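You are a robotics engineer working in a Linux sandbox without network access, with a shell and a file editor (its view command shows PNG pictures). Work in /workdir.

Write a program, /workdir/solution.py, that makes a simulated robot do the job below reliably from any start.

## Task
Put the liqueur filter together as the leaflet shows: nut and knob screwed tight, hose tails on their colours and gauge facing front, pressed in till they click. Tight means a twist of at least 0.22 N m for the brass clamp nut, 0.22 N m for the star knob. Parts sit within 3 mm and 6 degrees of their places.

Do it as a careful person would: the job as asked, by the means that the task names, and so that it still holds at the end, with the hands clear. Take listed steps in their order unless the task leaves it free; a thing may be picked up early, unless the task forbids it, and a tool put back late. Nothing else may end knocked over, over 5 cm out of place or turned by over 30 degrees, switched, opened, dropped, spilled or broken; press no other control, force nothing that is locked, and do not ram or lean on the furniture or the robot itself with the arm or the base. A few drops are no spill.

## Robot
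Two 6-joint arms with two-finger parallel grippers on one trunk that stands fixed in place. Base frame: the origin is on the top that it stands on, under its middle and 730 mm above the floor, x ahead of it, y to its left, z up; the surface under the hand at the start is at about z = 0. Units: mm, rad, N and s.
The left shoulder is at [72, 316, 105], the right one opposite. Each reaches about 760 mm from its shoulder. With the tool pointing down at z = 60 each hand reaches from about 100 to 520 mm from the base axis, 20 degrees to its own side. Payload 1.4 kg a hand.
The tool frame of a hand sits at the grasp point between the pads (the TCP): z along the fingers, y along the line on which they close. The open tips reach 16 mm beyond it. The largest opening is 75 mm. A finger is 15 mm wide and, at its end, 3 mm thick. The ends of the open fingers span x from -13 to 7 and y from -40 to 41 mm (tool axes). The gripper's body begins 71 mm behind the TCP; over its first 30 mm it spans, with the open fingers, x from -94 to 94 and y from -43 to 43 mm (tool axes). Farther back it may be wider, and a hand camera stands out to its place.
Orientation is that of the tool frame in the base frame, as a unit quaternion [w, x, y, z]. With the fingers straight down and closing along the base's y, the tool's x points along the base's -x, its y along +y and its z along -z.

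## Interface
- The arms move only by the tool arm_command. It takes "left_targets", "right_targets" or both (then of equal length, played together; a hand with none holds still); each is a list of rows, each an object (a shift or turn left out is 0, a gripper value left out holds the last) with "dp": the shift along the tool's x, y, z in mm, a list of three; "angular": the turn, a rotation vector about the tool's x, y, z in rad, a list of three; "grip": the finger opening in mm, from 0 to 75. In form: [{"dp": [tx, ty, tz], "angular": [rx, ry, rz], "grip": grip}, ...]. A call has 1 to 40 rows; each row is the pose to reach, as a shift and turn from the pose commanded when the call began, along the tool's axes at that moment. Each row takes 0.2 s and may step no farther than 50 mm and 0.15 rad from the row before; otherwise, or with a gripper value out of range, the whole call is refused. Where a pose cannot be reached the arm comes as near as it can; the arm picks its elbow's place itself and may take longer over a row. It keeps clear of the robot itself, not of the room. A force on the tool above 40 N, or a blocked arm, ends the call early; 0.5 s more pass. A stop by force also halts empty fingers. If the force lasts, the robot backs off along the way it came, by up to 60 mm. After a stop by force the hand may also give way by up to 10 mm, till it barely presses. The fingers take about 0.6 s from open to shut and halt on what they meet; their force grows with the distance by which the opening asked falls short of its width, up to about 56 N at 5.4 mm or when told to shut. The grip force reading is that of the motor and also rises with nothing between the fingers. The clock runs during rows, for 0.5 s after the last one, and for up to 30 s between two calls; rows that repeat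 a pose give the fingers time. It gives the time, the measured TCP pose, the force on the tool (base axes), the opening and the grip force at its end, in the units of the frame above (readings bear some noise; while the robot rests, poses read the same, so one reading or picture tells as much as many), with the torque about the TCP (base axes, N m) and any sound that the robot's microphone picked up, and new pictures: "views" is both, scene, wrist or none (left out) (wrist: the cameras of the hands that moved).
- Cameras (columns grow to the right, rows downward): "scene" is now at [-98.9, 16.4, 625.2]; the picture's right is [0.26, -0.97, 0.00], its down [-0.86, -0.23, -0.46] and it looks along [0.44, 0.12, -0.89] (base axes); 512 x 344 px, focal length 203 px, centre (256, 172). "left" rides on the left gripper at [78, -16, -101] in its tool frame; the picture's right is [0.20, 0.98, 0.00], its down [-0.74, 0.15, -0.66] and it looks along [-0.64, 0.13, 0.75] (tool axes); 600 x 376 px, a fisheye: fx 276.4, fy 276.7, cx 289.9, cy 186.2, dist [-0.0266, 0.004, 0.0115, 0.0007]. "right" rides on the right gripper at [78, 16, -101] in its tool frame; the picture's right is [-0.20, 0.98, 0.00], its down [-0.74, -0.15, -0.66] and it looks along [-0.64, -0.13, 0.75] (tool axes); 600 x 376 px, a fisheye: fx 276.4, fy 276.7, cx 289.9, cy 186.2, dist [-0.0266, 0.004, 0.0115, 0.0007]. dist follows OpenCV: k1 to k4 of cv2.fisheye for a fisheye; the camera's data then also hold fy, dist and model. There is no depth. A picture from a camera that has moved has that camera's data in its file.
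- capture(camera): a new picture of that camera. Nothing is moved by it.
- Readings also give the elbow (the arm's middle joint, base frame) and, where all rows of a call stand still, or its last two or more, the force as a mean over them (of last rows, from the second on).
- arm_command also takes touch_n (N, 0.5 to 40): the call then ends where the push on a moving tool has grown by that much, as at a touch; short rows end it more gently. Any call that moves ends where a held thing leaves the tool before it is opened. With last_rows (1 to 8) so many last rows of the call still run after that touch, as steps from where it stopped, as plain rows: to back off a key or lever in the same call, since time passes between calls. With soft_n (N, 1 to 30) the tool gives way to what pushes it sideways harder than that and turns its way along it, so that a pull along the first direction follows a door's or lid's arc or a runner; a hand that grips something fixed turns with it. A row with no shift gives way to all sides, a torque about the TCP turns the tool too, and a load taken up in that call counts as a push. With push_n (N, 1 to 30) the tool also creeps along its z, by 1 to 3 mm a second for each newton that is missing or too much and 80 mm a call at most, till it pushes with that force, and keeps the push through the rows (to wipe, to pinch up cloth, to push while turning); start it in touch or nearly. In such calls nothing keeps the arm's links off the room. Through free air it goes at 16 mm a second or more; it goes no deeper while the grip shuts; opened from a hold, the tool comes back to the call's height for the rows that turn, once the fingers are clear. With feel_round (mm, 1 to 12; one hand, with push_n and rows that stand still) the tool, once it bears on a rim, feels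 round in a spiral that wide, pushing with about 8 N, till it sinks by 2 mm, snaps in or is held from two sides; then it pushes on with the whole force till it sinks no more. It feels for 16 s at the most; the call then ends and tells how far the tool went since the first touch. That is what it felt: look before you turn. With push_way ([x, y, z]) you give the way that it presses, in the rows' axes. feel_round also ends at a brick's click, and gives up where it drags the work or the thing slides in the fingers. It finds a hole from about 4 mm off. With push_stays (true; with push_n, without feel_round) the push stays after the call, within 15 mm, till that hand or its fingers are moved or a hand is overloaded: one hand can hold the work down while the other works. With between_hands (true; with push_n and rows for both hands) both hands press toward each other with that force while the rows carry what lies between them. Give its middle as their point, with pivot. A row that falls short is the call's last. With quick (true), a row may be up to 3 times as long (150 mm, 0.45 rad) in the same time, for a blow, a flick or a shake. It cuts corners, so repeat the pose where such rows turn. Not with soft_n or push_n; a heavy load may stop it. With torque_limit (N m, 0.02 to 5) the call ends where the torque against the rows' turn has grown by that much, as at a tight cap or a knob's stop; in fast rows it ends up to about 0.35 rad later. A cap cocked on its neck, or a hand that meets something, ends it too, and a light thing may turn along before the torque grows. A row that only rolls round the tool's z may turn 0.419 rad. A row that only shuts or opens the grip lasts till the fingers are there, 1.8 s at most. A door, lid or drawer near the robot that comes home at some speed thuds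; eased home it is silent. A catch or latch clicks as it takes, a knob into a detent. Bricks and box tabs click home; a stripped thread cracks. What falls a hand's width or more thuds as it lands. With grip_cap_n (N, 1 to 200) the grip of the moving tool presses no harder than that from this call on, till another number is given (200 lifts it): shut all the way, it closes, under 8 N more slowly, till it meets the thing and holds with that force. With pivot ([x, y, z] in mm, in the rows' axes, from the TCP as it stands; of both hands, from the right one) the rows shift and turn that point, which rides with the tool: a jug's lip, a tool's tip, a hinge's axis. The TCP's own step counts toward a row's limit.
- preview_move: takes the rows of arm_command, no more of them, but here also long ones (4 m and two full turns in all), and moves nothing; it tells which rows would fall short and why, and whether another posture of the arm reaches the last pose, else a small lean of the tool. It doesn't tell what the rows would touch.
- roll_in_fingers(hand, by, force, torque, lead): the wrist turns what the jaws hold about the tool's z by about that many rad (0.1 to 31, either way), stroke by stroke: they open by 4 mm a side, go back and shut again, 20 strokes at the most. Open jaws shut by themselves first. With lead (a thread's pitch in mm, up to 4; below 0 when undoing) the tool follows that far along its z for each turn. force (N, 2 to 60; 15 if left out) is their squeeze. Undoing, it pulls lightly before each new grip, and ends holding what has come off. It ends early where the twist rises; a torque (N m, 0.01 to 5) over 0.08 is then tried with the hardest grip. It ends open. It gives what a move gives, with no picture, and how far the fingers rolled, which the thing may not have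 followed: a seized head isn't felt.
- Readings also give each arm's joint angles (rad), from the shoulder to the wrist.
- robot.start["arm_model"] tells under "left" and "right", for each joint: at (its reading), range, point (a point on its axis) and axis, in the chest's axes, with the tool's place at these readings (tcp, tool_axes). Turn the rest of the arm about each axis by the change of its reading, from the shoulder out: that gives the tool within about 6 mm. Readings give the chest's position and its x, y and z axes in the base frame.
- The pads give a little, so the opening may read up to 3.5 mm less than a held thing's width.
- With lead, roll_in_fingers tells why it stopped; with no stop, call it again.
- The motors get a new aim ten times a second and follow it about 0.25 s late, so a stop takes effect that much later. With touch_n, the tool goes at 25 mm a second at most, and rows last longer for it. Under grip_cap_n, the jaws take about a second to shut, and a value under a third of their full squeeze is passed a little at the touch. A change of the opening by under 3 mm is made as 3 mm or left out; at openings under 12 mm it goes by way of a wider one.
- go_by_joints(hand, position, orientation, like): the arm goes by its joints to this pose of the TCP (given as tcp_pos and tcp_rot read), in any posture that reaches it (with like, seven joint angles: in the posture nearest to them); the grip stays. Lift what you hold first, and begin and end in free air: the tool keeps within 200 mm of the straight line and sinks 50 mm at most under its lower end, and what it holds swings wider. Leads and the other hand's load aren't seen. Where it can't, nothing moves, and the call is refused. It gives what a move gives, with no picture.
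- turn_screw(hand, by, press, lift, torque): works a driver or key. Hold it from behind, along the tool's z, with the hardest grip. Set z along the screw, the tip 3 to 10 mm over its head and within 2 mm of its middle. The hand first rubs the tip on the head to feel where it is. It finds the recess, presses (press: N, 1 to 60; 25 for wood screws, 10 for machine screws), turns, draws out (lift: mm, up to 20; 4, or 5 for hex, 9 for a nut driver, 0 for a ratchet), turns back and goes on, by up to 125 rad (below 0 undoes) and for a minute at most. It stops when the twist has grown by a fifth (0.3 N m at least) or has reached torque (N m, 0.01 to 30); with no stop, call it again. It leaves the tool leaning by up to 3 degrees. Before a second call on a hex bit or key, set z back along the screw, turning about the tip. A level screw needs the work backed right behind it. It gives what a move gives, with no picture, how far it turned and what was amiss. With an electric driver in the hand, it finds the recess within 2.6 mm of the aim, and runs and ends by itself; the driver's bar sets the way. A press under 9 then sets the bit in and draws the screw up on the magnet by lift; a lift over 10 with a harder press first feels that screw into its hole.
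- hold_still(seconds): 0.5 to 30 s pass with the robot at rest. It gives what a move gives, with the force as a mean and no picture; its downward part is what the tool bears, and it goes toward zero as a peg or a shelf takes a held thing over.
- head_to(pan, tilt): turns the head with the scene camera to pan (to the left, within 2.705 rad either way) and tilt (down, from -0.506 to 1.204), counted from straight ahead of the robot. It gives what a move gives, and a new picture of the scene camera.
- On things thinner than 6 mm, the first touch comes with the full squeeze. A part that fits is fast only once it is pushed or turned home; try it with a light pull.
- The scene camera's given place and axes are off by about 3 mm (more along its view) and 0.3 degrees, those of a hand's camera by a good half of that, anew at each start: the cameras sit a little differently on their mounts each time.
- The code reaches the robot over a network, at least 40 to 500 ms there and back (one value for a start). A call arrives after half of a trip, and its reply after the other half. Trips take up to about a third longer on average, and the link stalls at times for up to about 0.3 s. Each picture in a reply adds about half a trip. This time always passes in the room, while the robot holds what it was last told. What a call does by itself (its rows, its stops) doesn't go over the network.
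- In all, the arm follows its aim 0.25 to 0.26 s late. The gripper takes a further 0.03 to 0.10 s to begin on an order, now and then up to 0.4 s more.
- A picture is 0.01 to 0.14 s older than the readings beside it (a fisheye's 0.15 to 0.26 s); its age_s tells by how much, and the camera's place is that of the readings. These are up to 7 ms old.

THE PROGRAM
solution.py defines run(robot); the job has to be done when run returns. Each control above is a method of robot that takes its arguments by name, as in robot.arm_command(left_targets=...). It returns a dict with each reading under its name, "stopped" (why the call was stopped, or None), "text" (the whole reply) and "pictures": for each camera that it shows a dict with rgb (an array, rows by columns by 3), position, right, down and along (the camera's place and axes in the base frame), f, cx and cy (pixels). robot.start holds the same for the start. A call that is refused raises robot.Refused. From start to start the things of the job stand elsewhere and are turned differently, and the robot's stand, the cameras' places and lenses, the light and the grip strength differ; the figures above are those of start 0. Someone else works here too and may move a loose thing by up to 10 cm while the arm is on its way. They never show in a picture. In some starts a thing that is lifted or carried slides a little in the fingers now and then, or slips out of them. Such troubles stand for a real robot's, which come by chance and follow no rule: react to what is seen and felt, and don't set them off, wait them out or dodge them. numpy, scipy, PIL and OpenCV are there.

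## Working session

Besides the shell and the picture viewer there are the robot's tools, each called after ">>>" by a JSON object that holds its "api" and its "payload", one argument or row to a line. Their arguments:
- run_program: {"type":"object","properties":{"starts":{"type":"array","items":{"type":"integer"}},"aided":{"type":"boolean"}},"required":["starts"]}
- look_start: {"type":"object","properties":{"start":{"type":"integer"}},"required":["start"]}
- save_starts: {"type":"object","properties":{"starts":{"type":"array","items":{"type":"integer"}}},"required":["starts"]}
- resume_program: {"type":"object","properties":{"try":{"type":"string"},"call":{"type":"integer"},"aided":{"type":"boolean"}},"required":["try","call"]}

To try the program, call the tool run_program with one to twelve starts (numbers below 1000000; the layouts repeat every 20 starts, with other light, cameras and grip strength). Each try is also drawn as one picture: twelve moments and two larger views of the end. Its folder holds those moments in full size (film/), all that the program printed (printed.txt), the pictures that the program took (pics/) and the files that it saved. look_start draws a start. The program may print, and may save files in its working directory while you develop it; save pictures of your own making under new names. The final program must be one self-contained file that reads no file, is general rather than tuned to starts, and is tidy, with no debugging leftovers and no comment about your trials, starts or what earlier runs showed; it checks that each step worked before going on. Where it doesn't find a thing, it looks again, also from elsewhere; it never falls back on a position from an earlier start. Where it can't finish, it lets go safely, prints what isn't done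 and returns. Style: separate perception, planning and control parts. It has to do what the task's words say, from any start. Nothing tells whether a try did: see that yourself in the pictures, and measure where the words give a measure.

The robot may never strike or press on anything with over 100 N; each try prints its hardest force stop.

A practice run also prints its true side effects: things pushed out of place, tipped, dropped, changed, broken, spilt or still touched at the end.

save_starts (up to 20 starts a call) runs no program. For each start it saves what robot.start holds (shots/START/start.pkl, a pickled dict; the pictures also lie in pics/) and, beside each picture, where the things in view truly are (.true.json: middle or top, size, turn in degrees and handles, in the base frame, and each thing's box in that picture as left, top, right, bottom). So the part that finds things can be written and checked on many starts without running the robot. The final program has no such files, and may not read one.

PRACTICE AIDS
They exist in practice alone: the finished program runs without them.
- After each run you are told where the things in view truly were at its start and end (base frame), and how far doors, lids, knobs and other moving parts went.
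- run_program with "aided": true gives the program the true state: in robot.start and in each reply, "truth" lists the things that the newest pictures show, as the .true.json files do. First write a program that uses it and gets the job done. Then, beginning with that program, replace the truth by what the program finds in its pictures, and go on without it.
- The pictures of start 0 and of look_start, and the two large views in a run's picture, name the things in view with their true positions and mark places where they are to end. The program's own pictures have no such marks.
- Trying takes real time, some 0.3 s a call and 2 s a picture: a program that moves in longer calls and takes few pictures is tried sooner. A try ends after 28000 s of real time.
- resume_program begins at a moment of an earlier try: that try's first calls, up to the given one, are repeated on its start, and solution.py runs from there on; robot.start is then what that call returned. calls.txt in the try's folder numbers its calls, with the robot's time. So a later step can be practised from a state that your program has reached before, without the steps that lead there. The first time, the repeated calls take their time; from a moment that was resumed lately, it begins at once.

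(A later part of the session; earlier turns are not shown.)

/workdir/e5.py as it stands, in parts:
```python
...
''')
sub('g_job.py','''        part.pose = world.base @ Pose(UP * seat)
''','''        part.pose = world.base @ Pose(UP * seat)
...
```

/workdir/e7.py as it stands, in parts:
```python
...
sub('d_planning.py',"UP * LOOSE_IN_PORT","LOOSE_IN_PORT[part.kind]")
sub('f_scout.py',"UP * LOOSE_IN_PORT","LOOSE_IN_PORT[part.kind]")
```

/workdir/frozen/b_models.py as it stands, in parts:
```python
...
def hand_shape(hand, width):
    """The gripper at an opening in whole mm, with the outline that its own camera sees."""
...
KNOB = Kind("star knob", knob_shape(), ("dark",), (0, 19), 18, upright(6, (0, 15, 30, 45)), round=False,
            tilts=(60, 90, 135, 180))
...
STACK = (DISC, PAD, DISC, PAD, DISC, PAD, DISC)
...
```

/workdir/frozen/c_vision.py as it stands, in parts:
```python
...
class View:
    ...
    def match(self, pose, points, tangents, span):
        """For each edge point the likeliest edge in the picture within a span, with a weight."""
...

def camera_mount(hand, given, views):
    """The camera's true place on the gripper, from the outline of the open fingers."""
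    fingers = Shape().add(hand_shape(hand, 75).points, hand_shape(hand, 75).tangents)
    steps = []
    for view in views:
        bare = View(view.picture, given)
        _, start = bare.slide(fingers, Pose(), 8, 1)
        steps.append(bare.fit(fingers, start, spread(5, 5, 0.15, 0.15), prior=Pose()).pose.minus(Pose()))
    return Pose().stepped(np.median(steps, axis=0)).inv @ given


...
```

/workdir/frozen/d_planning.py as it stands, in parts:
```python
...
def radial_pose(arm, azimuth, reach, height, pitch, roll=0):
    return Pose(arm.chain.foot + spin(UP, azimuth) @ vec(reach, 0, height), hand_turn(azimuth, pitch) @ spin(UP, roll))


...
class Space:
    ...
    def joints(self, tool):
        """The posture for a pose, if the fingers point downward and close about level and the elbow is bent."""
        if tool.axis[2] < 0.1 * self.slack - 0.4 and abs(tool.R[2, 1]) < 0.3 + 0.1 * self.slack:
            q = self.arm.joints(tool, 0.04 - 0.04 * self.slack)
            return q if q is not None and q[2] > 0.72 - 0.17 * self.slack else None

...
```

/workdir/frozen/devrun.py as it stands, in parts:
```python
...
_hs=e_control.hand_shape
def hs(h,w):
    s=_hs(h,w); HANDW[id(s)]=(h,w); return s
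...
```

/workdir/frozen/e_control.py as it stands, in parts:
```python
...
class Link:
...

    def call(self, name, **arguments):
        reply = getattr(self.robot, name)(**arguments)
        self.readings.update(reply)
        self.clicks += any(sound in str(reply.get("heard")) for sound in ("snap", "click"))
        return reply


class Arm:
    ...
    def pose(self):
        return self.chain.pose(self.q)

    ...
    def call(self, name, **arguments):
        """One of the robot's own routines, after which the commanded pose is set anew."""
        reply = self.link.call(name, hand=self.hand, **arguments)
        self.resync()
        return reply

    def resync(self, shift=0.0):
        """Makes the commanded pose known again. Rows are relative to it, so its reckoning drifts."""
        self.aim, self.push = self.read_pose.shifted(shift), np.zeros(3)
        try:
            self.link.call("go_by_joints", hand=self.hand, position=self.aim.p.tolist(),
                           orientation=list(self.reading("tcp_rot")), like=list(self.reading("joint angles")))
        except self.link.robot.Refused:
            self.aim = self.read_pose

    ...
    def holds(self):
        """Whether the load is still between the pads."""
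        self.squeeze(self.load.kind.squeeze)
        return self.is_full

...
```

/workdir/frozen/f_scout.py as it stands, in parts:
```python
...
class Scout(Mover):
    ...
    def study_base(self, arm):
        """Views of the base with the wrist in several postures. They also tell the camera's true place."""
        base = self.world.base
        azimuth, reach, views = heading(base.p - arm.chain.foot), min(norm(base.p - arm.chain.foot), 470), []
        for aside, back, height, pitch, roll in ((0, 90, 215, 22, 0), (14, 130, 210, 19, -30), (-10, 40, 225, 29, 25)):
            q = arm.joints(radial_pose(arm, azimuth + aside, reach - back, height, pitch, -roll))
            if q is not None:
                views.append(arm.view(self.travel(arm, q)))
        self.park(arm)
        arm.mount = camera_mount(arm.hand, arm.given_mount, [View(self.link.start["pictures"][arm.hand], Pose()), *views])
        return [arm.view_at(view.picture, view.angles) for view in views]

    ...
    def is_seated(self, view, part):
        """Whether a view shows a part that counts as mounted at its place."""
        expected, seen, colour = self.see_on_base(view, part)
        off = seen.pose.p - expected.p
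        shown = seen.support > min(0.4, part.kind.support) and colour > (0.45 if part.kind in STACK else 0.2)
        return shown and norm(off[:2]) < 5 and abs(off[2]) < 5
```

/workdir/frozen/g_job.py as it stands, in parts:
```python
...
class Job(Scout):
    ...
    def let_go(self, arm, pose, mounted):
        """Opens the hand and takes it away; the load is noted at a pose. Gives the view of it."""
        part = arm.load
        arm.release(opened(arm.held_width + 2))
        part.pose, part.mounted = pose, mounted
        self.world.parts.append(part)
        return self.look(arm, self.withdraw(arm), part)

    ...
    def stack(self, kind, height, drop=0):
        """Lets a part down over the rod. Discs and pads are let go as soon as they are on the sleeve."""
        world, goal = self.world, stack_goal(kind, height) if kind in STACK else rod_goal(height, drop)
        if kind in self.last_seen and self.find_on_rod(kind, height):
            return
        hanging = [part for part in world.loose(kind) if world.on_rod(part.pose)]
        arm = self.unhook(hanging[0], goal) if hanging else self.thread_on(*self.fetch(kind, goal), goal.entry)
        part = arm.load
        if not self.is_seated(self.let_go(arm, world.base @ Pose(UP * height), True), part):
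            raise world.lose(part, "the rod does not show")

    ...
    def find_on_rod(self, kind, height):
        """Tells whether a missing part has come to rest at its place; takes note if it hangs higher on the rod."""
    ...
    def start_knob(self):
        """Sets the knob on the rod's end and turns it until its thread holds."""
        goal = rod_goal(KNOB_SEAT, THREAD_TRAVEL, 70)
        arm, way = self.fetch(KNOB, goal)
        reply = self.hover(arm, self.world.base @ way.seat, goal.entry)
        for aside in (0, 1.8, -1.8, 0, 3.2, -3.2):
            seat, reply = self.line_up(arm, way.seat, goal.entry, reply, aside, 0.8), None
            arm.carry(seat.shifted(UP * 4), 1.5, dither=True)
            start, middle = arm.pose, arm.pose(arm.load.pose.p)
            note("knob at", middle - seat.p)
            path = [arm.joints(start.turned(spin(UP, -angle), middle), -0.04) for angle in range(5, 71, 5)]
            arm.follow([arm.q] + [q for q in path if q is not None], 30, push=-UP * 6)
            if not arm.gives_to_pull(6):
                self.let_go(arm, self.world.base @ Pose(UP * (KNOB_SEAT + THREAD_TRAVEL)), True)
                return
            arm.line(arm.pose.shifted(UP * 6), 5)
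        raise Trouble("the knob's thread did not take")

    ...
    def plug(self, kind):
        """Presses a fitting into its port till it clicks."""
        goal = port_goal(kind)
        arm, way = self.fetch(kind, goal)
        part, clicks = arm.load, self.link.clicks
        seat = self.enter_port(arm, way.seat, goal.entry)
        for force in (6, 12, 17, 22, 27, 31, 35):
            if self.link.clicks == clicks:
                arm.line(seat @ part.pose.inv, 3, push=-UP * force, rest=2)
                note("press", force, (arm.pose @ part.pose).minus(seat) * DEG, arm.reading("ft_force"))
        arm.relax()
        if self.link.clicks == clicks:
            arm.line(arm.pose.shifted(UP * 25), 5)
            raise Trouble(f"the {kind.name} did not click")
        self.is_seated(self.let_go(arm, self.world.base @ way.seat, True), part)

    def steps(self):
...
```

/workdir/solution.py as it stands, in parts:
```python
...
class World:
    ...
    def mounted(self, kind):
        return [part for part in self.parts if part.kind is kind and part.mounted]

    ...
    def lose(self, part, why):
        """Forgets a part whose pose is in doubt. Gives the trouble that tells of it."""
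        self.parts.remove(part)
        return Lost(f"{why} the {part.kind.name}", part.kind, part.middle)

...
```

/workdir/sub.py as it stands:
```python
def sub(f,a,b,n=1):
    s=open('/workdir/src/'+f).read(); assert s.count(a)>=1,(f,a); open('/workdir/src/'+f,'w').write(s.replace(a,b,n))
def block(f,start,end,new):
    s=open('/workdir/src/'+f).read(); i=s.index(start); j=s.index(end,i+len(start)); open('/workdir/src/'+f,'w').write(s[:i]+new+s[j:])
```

```bash
cd /workdir && sed -n '1,/^class Grasp/p' src/d_planning.py; sed -n '/^def plan_strokes/,$p' src/d_planning.py
```

```text
from c_vision import *
# ======================================================================================
# Planning
# ======================================================================================


class Trouble(Exception):
    """A step did not work out as planned."""


class NoWay(Trouble):
    """An arm cannot get to a place."""


class Lost(Trouble):
    """A part has to be looked for anew, first near a place."""

    def __init__(self, message, kind, place):
        super().__init__(message)
        self.kind, self.place = kind, place


class World:
    """What is known of the table: the base, the parts that are not in a hand, the boards and their fixtures."""

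    def __init__(self):
        self.base, self.parts, self.boards, self.fixtures = None, [], [], list(PLATES)
        self.wall, self.doubts = -430.0, []

    def things(self, without=None):
        things = [(part.kind.shape, part.pose) for part in self.parts if part is not without]
        return things + ([(BASE, self.base)] if self.base else [])

    def loose(self, kind):
        return [part for part in self.parts if part.kind is kind and not part.mounted]

    def mounted(self, kind):
        return [part for part in self.parts if part.kind is kind and part.mounted]

    def on_rod(self, pose):
        return norm(flat(pose.p - self.base.p)) < 15 and pose.p[2] < ROD_TOP + 5

    def port_under(self, part):
        """The port in which a fitting stands, or None."""
        ports = PORTS.values() if part.kind in FITTINGS and part.pose.tilt < 15 else ()
        return next((port for port in ports if norm(part.pose.p - self.base(port + LOOSE_IN_PORT[part.kind])) < 12), None)

    def within(self, place, margin=0.0):
        """Whether a place is on the work table, as far as the boards tell where that is."""
        sides = [pose.p[1] for _, pose in self.boards] if len(self.boards) == 2 else (-460, 380)
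        return place[0] > -60 and min(sides) - 300 + margin < place[1] < max(sides) + 300 - margin

    def lose(self, part, why):
        """Forgets a part whose pose is in doubt. Gives the trouble that tells of it."""
        self.parts.remove(part)
        return Lost(f"{why} the {part.kind.name}", part.kind, part.middle)

    def add_boards(self, boards):
        self.boards, self.fixtures = boards, list(PLATES)
        for shape, pose in boards:
            self.wall = min(self.wall, pose.p[1] - 255)
            if shape is BOWL_BOARD:
                self.fixtures += [(fixture, pose @ place) for fixture, place in BOARD_FIXTURES]

    def move_base(self, pose):
        """Takes note that the base, with all that is mounted on it or stands in a port, is at a pose."""
        pose = Pose(flat(pose.p), spin(UP, pose.yaw))
        for part in self.parts:
            if part.mounted or self.port_under(part) is not None:
                part.pose = pose @ self.base.inv @ part.pose
        self.base = pose

    def grounded(self, part):
        """A part's pose, lifted if it was seen lower than what it lies on."""
        points = part.pose(part.kind.shape.hull)
        return part.pose.shifted(UP * max((self.floor(points) - points[:, 2]).max(), 0))

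    def on_bare_table(self, part):
        """Whether no board and no other thing is near enough for a part to lean on it."""
        points = part.pose(part.kind.shape.hull)
        others = self.things(part) + self.fixtures
        return not self.floor(points, 10).any() and all(shape.gap(at.inv(points)) > 6 for shape, at in others)

    def assembly(self):
        """The base's shape with the mounted parts as solids that hide some of it."""
        shape = copy(BASE)
        shape.solids = BASE.solids + [Solid((self.base.inv @ part.pose)(solid.points))
                                      for part in self.parts if part.mounted for solid in part.kind.shape.solids]
        return shape

    def floor(self, points, margin=3.0):
        """The height of the table or the board under each point."""
        heights = np.zeros(len(points))
        for shape, pose in self.boards:
            heights[shape.distance(pose.inv(points * [1, 1, 0] + UP * 4)) < margin] = BOARD_TOP
        return heights


def hand_turn(azimuth, pitch):
    """The tool's axes with level jaws and the fingers leaning toward the azimuth by the pitch."""
    return spin(UP, azimuth) @ spin(EY, -pitch) @ DOWN


def radial_pose(arm, azimuth, reach, height, pitch, roll=0):
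    return Pose(arm.chain.foot + spin(UP, azimuth) @ vec(reach, 0, height), hand_turn(azimuth, pitch) @ spin(UP, roll))


def straight(arm, start, goal, spare=-0.02):
    """Joint waypoints for a straight move, or None if a part of it is out of reach."""
    step = goal.minus(start)
    count = int(max(norm(step[:3]) / 12, norm(step[3:]) / 0.06)) + 1
    path = [arm.chain.solve(start.stepped(step * (i + 1) / count)) for i in range(count)]
    return None if any(q is None or arm.room(q) < spare for q in path) else path


def raised(arm, q, height):
    """The posture lifted to a height; the fingers lean outward where the wrist can bend no further."""
    pose = arm.chain.pose(q)
    if pose.p[2] >= height:
        return q
    for inward in range(0, 200, 20):
        place = pose.p + UP * (height - pose.p[2]) - unit(flat(pose.p) - arm.chain.foot) * inward
        lifted = arm.chain.solve(Pose(place, pose.R))
        if lifted is not None:
            return np.clip(lifted, arm.chain.low + arm.offset + 0.03, arm.chain.high + arm.offset - 0.03)
    return q


def beads(a, b, radius, count):
    """A row of spheres (x, y, z, radius) that stands for a link."""
    return np.c_[np.linspace(a, b, count), np.full(count, radius)]


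def link_spheres(tool, joints):
    """Spheres for an arm's stand and upper arm, and for the rest of it."""
    foot = joints[0] * [1, 1, 0]
    lower = [beads(foot + (-5, -62, 58), foot + (-5, 62, 58), 42, 3), beads(foot + UP * 104, joints[1], 48, 2),
             beads(joints[1], joints[2], 36, 7)]
    upper = [beads(joints[2], joints[3], 36, 7), beads(joints[4], joints[4], 40, 1),
             beads(tool((-55, 0, -240)), tool((-44, 0, -80)), 58, 4), beads(tool((75, 0, -110)), tool((0, 0, -25)), 40, 3)]
    return np.vstack(lower), np.vstack(upper)


def arm_outlines(arm):
    """Sets of points that cover an arm in a picture."""
    globe, (tool, joints, _) = unit(corners(*[(-1, 0, 1)] * 3)), arm.chain.frames(arm.q)
    links = [sphere[:3] + 1.1 * sphere[3] * globe for sphere in np.vstack(link_spheres(tool, joints))[3:]]
    return links + [tool(1.15 * hand_body(arm.hand, 75).hull)]


HEAD_POST = np.vstack([beads(vec(0, 0, 0), vec(0, 0, 20), 56, 2), beads(vec(0, 0, 40), vec(-90, 0, 640), 37, 16)])


class Space:
    """Tells how much room one arm has, with its load, among the things and the rest of the robot.

    The slack, from 0 to 1, gives up the safety margins. Plans are made without it and carried out with it.
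    """

    FREE, TRAVEL_HEIGHT, BACK, ARMS_APART, OFF_OWN_STAND = 18.0, 55.0, 470.0, 40.0, 14.0
    REAR = {"left": -190.0, "right": -70.0}
    SCATTER = vec(0.25, 0.25, 0.3, 0.4, 0.4, 0.5)

    def __init__(self, world, arm, without=None, other_parked=False, slack=0.0):
        self.world, self.arm, self.slack = world, arm, slack
        self.margin, self.floor_margin = 2.5 - 4 * slack, 0.6 - 2 * slack
        other = arm.other.chain.frames(arm.other.parking if other_parked else arm.other.q)
        things = world.things(without) + world.fixtures
        self.points = np.vstack([pose(shape.skin) for shape, pose in things])
        self.tree = cKDTree(self.points)
        self.spheres = np.vstack([HEAD_POST, np.vstack(link_spheres(*other[:2])) + (0, 0, 0, self.ARMS_APART)])
        self.back = max([self.BACK] + [part.pose.p[0] + 45 for part in world.parts])

    def joints(self, tool):
        """The posture for a pose, if the fingers point downward and close about level and the elbow is bent."""
        if tool.axis[2] < 0.1 * self.slack - 0.4 and abs(tool.R[2, 1]) < 0.3 + 0.1 * self.slack:
            q = self.arm.joints(tool, 0.04 - 0.04 * self.slack)
            return q if q is not None and q[2] > 0.72 - 0.17 * self.slack else None

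    def self_gap(self, q, width, load=None):
        """The least clearance from the rest of the robot, from the room's walls and from its door."""
        tool, joints, _ = self.arm.chain.frames(q)
        body = hand_body(self.arm.hand, round(width))
        (lower, upper), bulk = link_spheres(tool, joints), tool(body.bulk)
        spheres = np.vstack([self.spheres, lower[:-2] + (0, 0, 0, self.OFF_OWN_STAND)])
        links, hull = np.vstack([lower[5:], upper[:8]]), tool(body.hull)
        apart = np.linalg.norm(links[:, None, :3] - self.spheres[:, :3], axis=-1) - self.spheres[:, 3] - links[:, 3:]
        gaps = [body.distance(tool.inv(spheres[:, :3])) - spheres[:, 3], apart,
                links[:, 1] - links[:, 3] - self.world.wall, hull[:, 1] - self.world.wall,
                hull[:, 0] - self.REAR[self.arm.hand], self.back + 0.5 * hull[:, 2] - hull[:, 0],
                bulk[:, 2] - 4 - 1.8 * self.world.floor(bulk)]
        if load:
            gaps.append(load.kind.shape.distance((tool @ load.pose).inv(spheres[:, :3])) - spheres[:, 3])
        return min(gap.min() for gap in gaps)

    def gap(self, q, width, load=None):
        """The least clearance in a posture, up to 30 mm."""
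        tool = self.arm.chain.pose(q)
        near = self.points[self.tree.query_ball_point(tool((-10, 0, -70)), 165, return_sorted=False)]
        gap = min(self.self_gap(q, width, load), hand_body(self.arm.hand, round(width)).gap(tool.inv(near)))
        if load:
            held, shape = tool @ load.pose, load.kind.shape
            near = self.points[self.tree.query_ball_point(held(shape.ball[0]), shape.ball[1] + 30)]
            gap = min(gap, shape.gap(held.inv(near)))
        return gap

    def over_floor(self, tool, width, bed=0.0):
        """How far the fingers are above the table, the board or some other bed."""
        soles = tool(hand_body(self.arm.hand, round(width)).soles)
        return (soles[:, 2] - np.maximum(self.world.floor(soles, 5 - 3 * self.slack), bed)).min()

    def lowest(self, q, width, load):
        tool = self.arm.chain.pose(q)
        points = tool(hand_body(self.arm.hand, round(width)).hull)
        points = np.vstack([points, (tool @ load.pose)(load.kind.shape.hull)]) if load else points
        return tool.p, points[:, 2].min()

    def stations(self, q, width, load):
        """Postures through which the arm may get away from one, or get to it."""
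        arm, pose = self.arm, self.arm.chain.pose(q)
        stations = [raised(arm, q, height) for height in (90, 140, 190, 240, 300) if height > pose.p[2] + 15]
        if self.gap(q, width, load) < self.FREE + 5:
            ways = [-pose.axis * 50, UP * 30, UP * 60] + [spin(UP, pose.yaw + 90 * i) @ vec(45, 0, 10) for i in range(4)]
            exits = [e for e in (arm.joints(pose.shifted(way)) for way in ways) if e is not None]
            stations += exits + [raised(arm, e, 230) for e in exits]
        azimuth = heading(pose.p - arm.chain.foot)
        tucks = [arm.joints(radial_pose(arm, azimuth, *rest)) for rest in ((250, 215, 22), (270, 310, 48))]
        return stations + [tuck for tuck in tucks if tuck is not None]

    def way_out(self, width, distance):
        """Joint waypoints by which the open hand best leaves what it has let go."""
        arm, pose, options = self.arm, self.arm.pose, []
        for i, way in enumerate((-pose.axis, unit(UP - pose.axis), UP, unit(flat(-pose.axis) + UP * 0.4))):
            path = straight(arm, pose, pose.shifted(way * distance))
            if path:
                options.append((min(4, *(self.gap(q, width) for q in path)) - 0.2 * i, path))
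        path = np.linspace(arm.q, raised(arm, arm.q, pose.p[2] + distance), 6)[1:]
        options.append((min(4, *(self.gap(q, width) for q in path)) - 1, path))
        return max(options, key=lambda option: option[0])[1]

    def route(self, start, goal, width, load=None):
        """The postures between which the arm gets safely to the goal by turning its joints evenly.

        If no way is found, more postures are tried and less room is asked for.
        """
        nodes = np.array([start, goal] + self.stations(start, width, load) + self.stations(goal, width, load))
        ends = [(self.gap(q, width, load), *self.lowest(q, width, load)) for q in (start, goal)]

        def clear(care, q):
            place, low = self.lowest(q, width, load)
            need = min([self.FREE * care] + [gap - 1.5 / care + care * max(norm(place - p) - 40, 0) / 4 for gap, p, _ in ends])
            level = min([self.TRAVEL_HEIGHT] + [z - 2 + care * norm(flat(place - p)) * 0.7 for _, p, z in ends])
            return low >= level and self.gap(q, width, load) >= need

        @lru_cache(maxsize=None)
        def passable(care, a, b):
            postures = np.linspace(nodes[a], nodes[b], int(lengths[a, b] / 14) + 3)
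            return all(clear(care, q) for q in postures[np.argsort(np.arange(len(postures)) * 0.618 % 1)[::-1]])

        random = np.random.default_rng(0)
        for extra, care in ((0, 1), (25, 1), (25, 0.6), (40, 0.35)):
            samples = nodes[random.integers(len(nodes), size=8 * extra)] + random.normal(size=(8 * extra, 6)) * self.SCATTER * care
            free = (q for q in samples if self.arm.room(q) > 0.03 and clear(care, q))
            nodes = np.vstack([nodes, *islice(free, extra)])
            lengths = np.linalg.norm((nodes[:, None] - nodes) * [350, 300, 300, 220, 170, 110], axis=-1)
            order = shortest_way(lengths + 25, partial(passable, care))
            if order:
                return nodes[order]
        raise NoWay("there is no free way for the arm")


def shortest_way(costs, passable):
    """The cheapest way from node 0 to node 1, or None. A leg is only checked once it lies on the way."""
    for _ in range(250):
        total, before = dijkstra(costs, indices=1, return_predecessors=True)
        if not np.isfinite(total[0]):
            return None
        order = [0]
        while order[-1] != 1:
            order.append(before[order[-1]])
        blocked = next((leg for leg in zip(order, order[1:]) if not passable(*leg)), None)
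        if blocked is None:
            return order
        costs[blocked] = costs[blocked[::-1]] = np.inf


def parking(world, arm):
    """A posture that keeps the arm high and out of the other one's way."""
    postures = [arm.joints(radial_pose(arm, arm.side * azimuth, 230, 205, 19)) for azimuth in (45, 25, 0)]
    return next((q for q in postures if Space(world, arm).self_gap(q, 75) > 20), postures[-1])


def shortfall(value, enough):
    return max(0.0, 1 - value / enough) ** 2


def posture_cost(arm, q):
    """Favours postures away from the joints' ends, with a well bent elbow and with little roll."""
    return 2 * shortfall(arm.room(q), 0.15) + 3 * shortfall(q[2] - 0.5, 0.7) + 0.12 * (q[5] ** 2 + 2 * (q[4] - np.pi / 2) ** 2)


@dataclass(eq=False)
class Grasp:
def plan_strokes(world, arms, point, depth):
    """The strokes with the widest sweep and the least lean."""
    options = []
    for arm in arms:
        space = Space(world, arm, other_parked=True)
        for pitch in (0, 6, 12, 18, 24, 30):
            strokes = Strokes(arm, point, depth, pitch)
            for sweep in range(10, 91, 10):
                postures = [arm.joints(strokes.tool(angle), 0.03) for angle in (0, sweep, -sweep)]
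                if any(q is None or space.self_gap(q, 58) < 8 for q in postures):
                    break
                strokes.sweep = sweep
                strokes.cost = 90 / sweep + pitch / 8 + posture_cost(arm, postures[0])
            options.append(strokes if strokes.sweep >= 20 else None)
    if not cheapest(options):
        raise Trouble("no hand can turn anything on the rod")
    return cheapest(options)


def footprint_gaps(base, points):
    """How far points are from the base's foot; negative under it."""
    beyond = np.abs(base.inv(points)[:, :2]) - (115, 65)
    return np.linalg.norm(np.maximum(beyond, 0), axis=1) + np.minimum(beyond.max(1), 0)


def spot_cost(arms, base):
    """What speaks against assembling the filter with the base at a pose."""
    def outside(value, low, high):
        return max(low - value, value - high, 0) / 20

    near, far = sorted(norm(base.p - arm.chain.foot) for arm in arms)
    ports = [flat(base(port)) for port in PORTS.values()]
    reach = sum(min(outside(norm(port - arm.chain.foot), 210, 350) for arm in arms) ** 2 for port in ports) / 2
    cramped = sum(outside(norm(port), 120, np.inf) ** 2 for port in ports) * 3
    return outside(near, 245, 295) ** 2 + 0.03 * outside(far, 0, 420) ** 2 + reach + cramped


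def pressable(world, arms, base):
    """Whether the hands could press in all the fittings if the filter stood at a pose."""
    ahead = copy(world)
    ahead.base = base
    ahead.parts = [Part(kind, base @ Pose(UP * height), True) for kind, height in ((BOWL, BOWL_SEAT), (KNOB, KNOB_SEAT))]
    spaces = [Space(ahead, arm, other_parked=True) for arm in arms]
    for kind in FITTINGS:
        choice = {grasp.family: grasp for grasp in grasps(kind) if grasp.cost < 0.6}.values()
        if not any(placing(space, grasp.held, grasp.width, port_goal(kind)) for grasp in choice for space in spaces):
            return False
    return True


def base_shift(world, arms):
    """The base's next shift on a free way to the best spot, and how much better that spot is."""
    start = world.base
    parts = [part.pose(part.kind.shape.hull) for part in world.parts if not part.mounted]
    points = np.vstack(parts + [pose(shape.points) for shape, pose in world.boards + world.fixtures] + [circle(50)])
    least = np.minimum(footprint_gaps(start, points) - 4, 18)

    @lru_cache(maxsize=None)
    def clear(x, y):
        return (footprint_gaps(start.shifted((x, y, 0)), points) >= least).all()

    def passable(a, b):
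        return all(clear(*np.round(point / 5) * 5) for point in np.linspace(a, b, int(norm(b - a) / 10) + 2))

    def cost(spot):
        return spot_cost(arms, spot) + sum(6 * shortfall(footprint_gaps(spot, part).min(), 55) for part in parts)

    shifts = np.mgrid[-280:60:10, -200:201:10].reshape(2, -1).T.astype(float)
    costs = vec(*[cost(start.shifted((*shift, 0))) + norm(shift) / 200 for shift in shifts])
    present = cost(start) + 20 * (not pressable(world, arms, start))
    for shift in shifts[np.argsort(costs)][:np.sum(costs < present)]:
        spot = start.shifted((*shift, 0))
        bends = (shift, shift * [1, 0], shift * [0.7, 0], shift * [0, 1]) if clear(*shift) else ()
        bend = next((bend for bend in bends if passable(0 * shift, bend) and passable(bend, shift)), None)
        if bend is not None and pressable(world, arms, spot):
            return vec(*(bend if norm(bend) > 20 else shift), 0), present - cost(spot)
    return np.zeros(3), 0.0


SLEEVE_POINT = vec(-4, 0, -4)


def sleeve_hold(spot, R):
    """The tool's pose that has the base's sleeve deep between the pads."""
    return Pose(spot + UP * 86 - R @ SLEEVE_POINT, R)


def haul_grip(world, arms, spot):
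    """The arm, if there is one, and the tool's axes for sliding the base to a spot, with the pull along the pads."""
    options, way = [], unit(spot - world.base.p)
    for arm in arms:
        space = Space(world, arm, other_parked=True)
        for azimuth in range(-120, 121, 10):
            R = hand_turn(azimuth, 46)
            tools = [sleeve_hold(p, R) for p in (world.base.p, (world.base.p + spot) / 2, spot + way * 35)]
            postures = [arm.joints(tool, 0.2) for tool in (tools[0].shifted(-R[:, 2] * 80), *tools)]
            if all(q is not None for q in postures) and min(space.gap(q, 50) for q in postures[:2]) > 3:
                cost = max(posture_cost(arm, q) for q in postures) + (R[:, 1] @ way) ** 2 + 2 * max(R[:, 2] @ way, 0)
                options.append((cost + 4 * shortfall(min(space.self_gap(q, 16) for q in postures), 25), arm, R))
    return min(options, key=lambda option: option[0], default=(0, None, None))[1:]
```

```bash
cd /workdir && cat runs/04[6-9]*/log.txt runs/05*/log.txt runs/06*/log.txt | grep TROUBLE | cut -c15- | sed 's/[0-9]//g' | sed -E 's/^(stack (drain disc|filter pad)|press in the (gauge|blue tail|yellow tail)|put on the (bowl|clamp nut)|lay in the seal|start the star knob|tighten the (clamp nut|star knob)|again [A-Z]+|fetch [A-Z]+) *//' | sort | uniq -c | sort -rn | head -50; python3 - <<'EOF'
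import glob,re,numpy as np
S={}
for f in sorted(glob.glob('/workdir/runs/0[56]*/log.txt')):
    step=None; last=''
    for l in open(f):
        m=re.match(r'\s*\d+ STEP (\d+)',l)
        if m: step=int(m[1])
        if 'TRUE let go' in l: last='go'
        if ' seated ' in l and last=='go':
            a=l.split(); S.setdefault(step,[]).append((float(a[2]),float(a[3]),f[14:26])); last=''
for k in sorted(S): print(k,len(S[k]),'colour',sorted(x[0] for x in S[k])[:4],'support',sorted(x[1] for x in S[k])[:4])
EOF
grep -n "arm.call(\|self.call(" src/*.py; grep -n "hs(\|hand_shape" devrun.py sim.py src/*.py | cut -c1-150
```

```text
     40 the drain disc caught on the rod
     18 take the hand clear the left arm was stopped on its way
     18 set down a part the left arm was stopped on its way
     16 the gauge did not enter its port
     13 wrong CRASH Traceback (most recent call last):
      9 the gauge has moved
      7 the right arm was stopped on its way
      7 a straight move is out of reach
      6 the fingers missed the yellow tail
      6 the fingers missed the blue tail
      5 the clamp nut is nowhere to be seen
      5 the camera does not find the yellow tail
      5 the bowl has moved
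      5 something has moved the bowl
      5 no hand can take the blue tail
      4 the yellow tail is nowhere to be seen
      4 the filter pad has slid in the hand
      4 the drain disc has moved
      4 the drain disc caught on the rod's end
      4 the camera does not find the gauge
      4 the camera does not find the bowl
      4 the blue tail did not click
      3 the left arm was stopped on its way
      3 the camera does not find the blue tail
      3 the blue tail has moved
      3 the blue tail did not enter its port
      3 the base is not where it was
      3 no hand can take the gauge
      2 wrong the star knob has moved
      2 wrong the fingers missed the drain disc
      2 the yellow tail has moved
      2 the port does not show the gauge
      2 the gauge did not come up with the hand
      2 the fingers missed the seal
      2 the filter pad caught on the rod
      2 the clamp nut did not get tight
      2 the camera does not find the filter pad
      2 something has moved the drain disc
      2 something has moved the blue tail
      1 wrong the camera does not find the star knob
      1 wrong no hand can take the drain disc
      1 the yellow tail did not come up with the hand
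      1 the seal did not come up with the hand
      1 the rod does not show the filter pad
      1 the rod does not show the bowl
      1 the hand with the filter pad was stopped
      1 the fingers missed the drain disc
      1 the fingers missed the clamp nut
      1 the drain disc did not come up with the hand
      1 the camera does not find the star knob
2 24 colour [0.49, 0.49, 0.51, 0.52] support [0.54, 0.54, 0.55, 0.56]
3 28 colour [0.86, 0.86, 0.87, 0.89] support [0.63, 0.64, 0.65, 0.67]
4 23 colour [0.78, 0.81, 0.81, 0.81] support [0.53, 0.6, 0.62, 0.63]
5 24 colour [0.85, 0.86, 0.87, 0.87] support [0.71, 0.71, 0.72, 0.73]
6 24 colour [0.78, 0.83, 0.83, 0.84] support [0.63, 0.67, 0.68, 0.68]
7 24 colour [0.71, 0.8, 0.81, 0.81] support [0.72, 0.75, 0.75, 0.75]
8 24 colour [0.74, 0.76, 0.78, 0.8] support [0.68, 0.68, 0.7, 0.72]
9 24 colour [0.81, 0.82, 0.82, 0.84] support [0.68, 0.71, 0.73, 0.73]
10 23 colour [0.28, 0.32, 0.41, 0.44] support [0.74, 0.74, 0.79, 0.8]
12 22 colour [1.0, 1.0, 1.0, 1.0] support [0.39, 0.5, 0.51, 0.54]
15 56 colour [0.0, 0.02, 0.29, 0.41] support [0.18, 0.19, 0.64, 0.65]
16 43 colour [0.16, 0.49, 0.5, 0.61] support [0.36, 0.49, 0.51, 0.55]
17 29 colour [0.78, 0.8, 0.86, 0.86] support [0.53, 0.55, 0.57, 0.57]
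devrun.py:20:_hs=e_control.hand_shape
devrun.py:21:def hs(h,w):
devrun.py:22:    s=_hs(h,w); HANDW[id(s)]=(h,w); return s
devrun.py:23:e_control.hand_shape=hs
devrun.py:24:def shape_of(n): return hs(*n) if isinstance(n,tuple) else {'base':BASE,'neck':NECK,**{k.name:k.shape for k in KINDS}}[n]
src/b_models.py:11:def hand_shape(hand, width):
src/b_models.py:35:    body.solids = hand_shape(hand, width).solids[:4] + [
src/c_vision.py:645:    fingers = Shape().add(hand_shape(hand, 75).points, hand_shape(hand, 75).tangents)
src/e_control.py:200:        return View(picture, tool @ self.mount, [(hand_shape(self.hand, round(width)), tool)], tool, self, angles)
```

```bash
cd /workdir && python3 - <<'EOF'
from sub import *
sub('g_job.py','''        self.is_seated(self.let_go(arm, self.world.base @ way.seat, True), part)
''','''        self.let_go(arm, self.world.base @ way.seat, True)
''')
sub('g_job.py','''        """Presses a fitting into its port till it clicks."""
''','''        """Presses a fitting into its port till it clicks."""
        if self.world.mounted(kind):
            return
''')
sub('g_job.py','''        """Sets the knob on the rod's end and turns it until its thread holds."""
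''','''        """Sets the knob on the rod's end and turns it until its thread holds."""
        if self.world.mounted(KNOB):
            return
''')
sub('g_job.py','''        if kind in self.last_seen and self.find_on_rod(kind, height):
''','''        for unchecked in world.mounted(kind):
            if abs(unchecked.pose.p[2] - height) < 1:
                raise world.lose(unchecked, "no picture has yet shown")
        if kind in self.last_seen and self.find_on_rod(kind, height):
''')
sub('f_scout.py','''        shown = seen.support > min(0.4, part.kind.support) and colour > (0.45 if part.kind in STACK else 0.2)
        return shown and''','''        coloured = colour > 0.45 if part.kind in STACK else colour > 0.2 or seen.support > 0.7
        return coloured and seen.support > min(0.4, part.kind.support) and''')
block('e_control.py','''    def call(self, name, **arguments):
        """One of the robot's own''','    def resync','')
sub('b_models.py','def hand_shape(hand, width):','def hand_shape(width):')
sub('b_models.py','hand_shape(hand, width).solids','hand_shape(width).solids')
sub('c_vision.py','hand_shape(hand, 75)','hand_shape(75)',2)
sub('c_vision.py','def camera_mount(hand, given, views)','def camera_mount(given, views)')
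sub('f_scout.py','camera_mount(arm.hand, arm.given_mount','camera_mount(arm.given_mount')
sub('e_control.py','hand_shape(self.hand, round(width))','hand_shape(round(width))')
s=open('devrun.py').read().replace('''def hs(h,w):
    s=_hs(h,w); HANDW[id(s)]=(h,w); return s''','''def hs(*a):
    s=_hs(a[-1]); HANDW[id(s)]=('right',a[-1]); return s'''); open('devrun.py','w').write(s)
EOF
python3 build.py; awk 'length>128 {print FNR": "$0}' solution.py; sed -n 60,345p solution.py | grep -n "def \|class \|\"\"\"" | wc -l; cat simall.sh; (time ./simall.sh) 2>&1 | tail -30
```

```text
2959 lines
1494:             samples = nodes[random.integers(len(nodes), size=8 * extra)] + random.normal(size=(8 * extra, 6)) * self.SCATTER * care
2273:     ROUND_THE_FOOT = [(azimuth, (165, 165, 0, roll)) for azimuth, roll in ((-85, 95), (-25, 95), (35, 95), (35, -95), (95, -95))]
2287:         postures = (arm.joints(radial_pose(arm, azimuth, reach, height, pitch + lean, roll * arm.side)) for lean in (0, 3, 6, 9))
66
ck=${1:-2}
for r in 051s340 050s321 050s322 048s283 047s264 051s345 048s286 051s347 051s348 048s289 050s330 050s331 051s352 047s273 048s294 050s335 047s276 050s337 051s358 047s279; do echo $r:$ck; done | OMP_NUM_THREADS=1 OPENBLAS_NUM_THREADS=1 xargs -n1 -P2 python3 sim.py > /tmp/simall.txt 2>&1
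grep -E "==|TROUBLE|FAILED|Error|table|stand" /tmp/simall.txt | cut -c1-120
plan blue tail [ 259.  -242.7   13.7] right 11.18 (90, 0, 0, -90, (0.0), (0.0), (12.3)) 68 table 
plan blue tail [170.    0.   11.9] right 6.00 (-48, 0, 0, 0, (0.0), (0.0), (11.0)) 44 stand 
== 050s331 20 s
== 047s273 32 s
plan blue tail [ 256.2 -350.6   14.3] right 9.02 (105, 0, 0, 0, (0.0), (0.0), (11.0)) 44 table 
plan blue tail [160.  -40.   11.9] left 5.60 (-48, 0, 0, 0, (0.0), (0.0), (11.0)) 44 stand 
== 051s352 52 s
plan star knob [190.2 274.5  20.5] left 2.31 (-10, 45, 0, 0, (0.0), (0.0), (14.0)) 60 table 
plan gauge [ 230.4 -263.8   44.6] right 7.94 (28, 180, 0, 0, (0.0), (0.0), (34.0)) 40 stand 
== 048s294 16 s
== 050s335 18 s
== 047s276 32 s
plan blue tail [ 242.  -375.8   15.6] right 10.27 (90, 0, 0, 90, (0.0), (0.0), (12.3)) 68 table 
== 050s337 27 s
plan bowl [ 336.4 -258.3   62.9] right 8.23 (62, 0, 0, 0, (0.0), (0.0), (95.0)) 52 table 
plan gauge [ 188.2 -197.7   44.6] right 5.32 (20, 90, -15, 0, (0.0), (0.0), (34.0)) 64 stand 
== 051s358 29 s
plan gauge [ 267.9 -401.7   44.6] right 4.68 (10, 90, -15, 0, (0.0), (0.0), (34.0)) 64 stand 
plan blue tail [ 277.9 -196.7   14.5] right 7.27 (62, 0, 0, 0, (0.0), (0.0), (11.0)) 44 stand 
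== 047s279 61 s
TROUBLE stack drain disc 4 CRASH T ... ^^^^^^^^^^^^^^^^^^^^^^^
AttributeError: 'Sim' object has no attribute 'lost' x16
FAILED stack drain disc 4 
plan gauge [ 244.6 -264.2   14.1] right 9.85 (105, 270, 25, 0, (0.0), (0.0), (34.0)) 64 table 
plan gauge [ 110.  -100.     9.3] left 5.73 (-62, 90, 0, 0, (0.0), (0.0), (34.0)) 64 stand 
plan blue tail [215.8  -8.6  10.4] right 11.85 (-62, 0, 0, 0, (0.0), (0.0), (28.0)) 20.50 stand 

real	7m4.155s
user	13m18.235s
sys	0m1.172s
```

```bash
cd /workdir && grep -c "==" /tmp/simall.txt; grep -E "TROUBLE|FAILED" /tmp/simall.txt | cut -c1-100; python3 - <<'EOF'
from sub import *
sub('d_planning.py','''            samples = nodes[random.integers(len(nodes), size=8 * extra)] + random.normal(size=(8 * extra, 6)) * self.SCATTER * care
''','''            samples = nodes[random.integers(len(nodes), size=8 * extra)]
            samples += random.normal(size=samples.shape) * self.SCATTER * care
''')
sub('f_scout.py','''(165, 165, 0, roll)) for azimuth, roll in''','''(165, 165, 0, roll))
                      for azimuth, roll in''')
sub('f_scout.py','''        postures = (arm.joints(radial_pose(arm, azimuth, reach, height, pitch + lean, roll * arm.side)) for lean in (0, 3, 6, 9))
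        q = next((q for q in postures if q is not None), None)
''','''        poses = (radial_pose(arm, azimuth, reach, height, pitch + lean, roll * arm.side) for lean in (0, 3, 6, 9))
        q = next((q for q in map(arm.joints, poses) if q is not None), None)
''')
EOF
python3 build.py && cp solution.py solution_061.py && rm -rf src_061 && cp -r src src_061 && (cd /tmp && python3 -c "
import importlib.util as u; s=u.spec_from_file_location('solution','/workdir/solution.py'); m=u.module_from_spec(s); import sys; sys.modules['solution']=m; s.loader.exec_module(m); print(m.run)") && grep -n "#" solution.py | grep -v "# ===\|# ---"
```

```text
20
TROUBLE stack drain disc 4 CRASH T ... ^^^^^^^^^^^^^^^^^^^^^^^
FAILED stack drain disc 4 
2961 lines
<function run at 0x7fb81d6baf20>
20:# Geometry
353:# Models of the hand and the parts
528:# Perception
1235:# Planning
1969:# Control
2217:# Moving about and looking
2512:# The job
```

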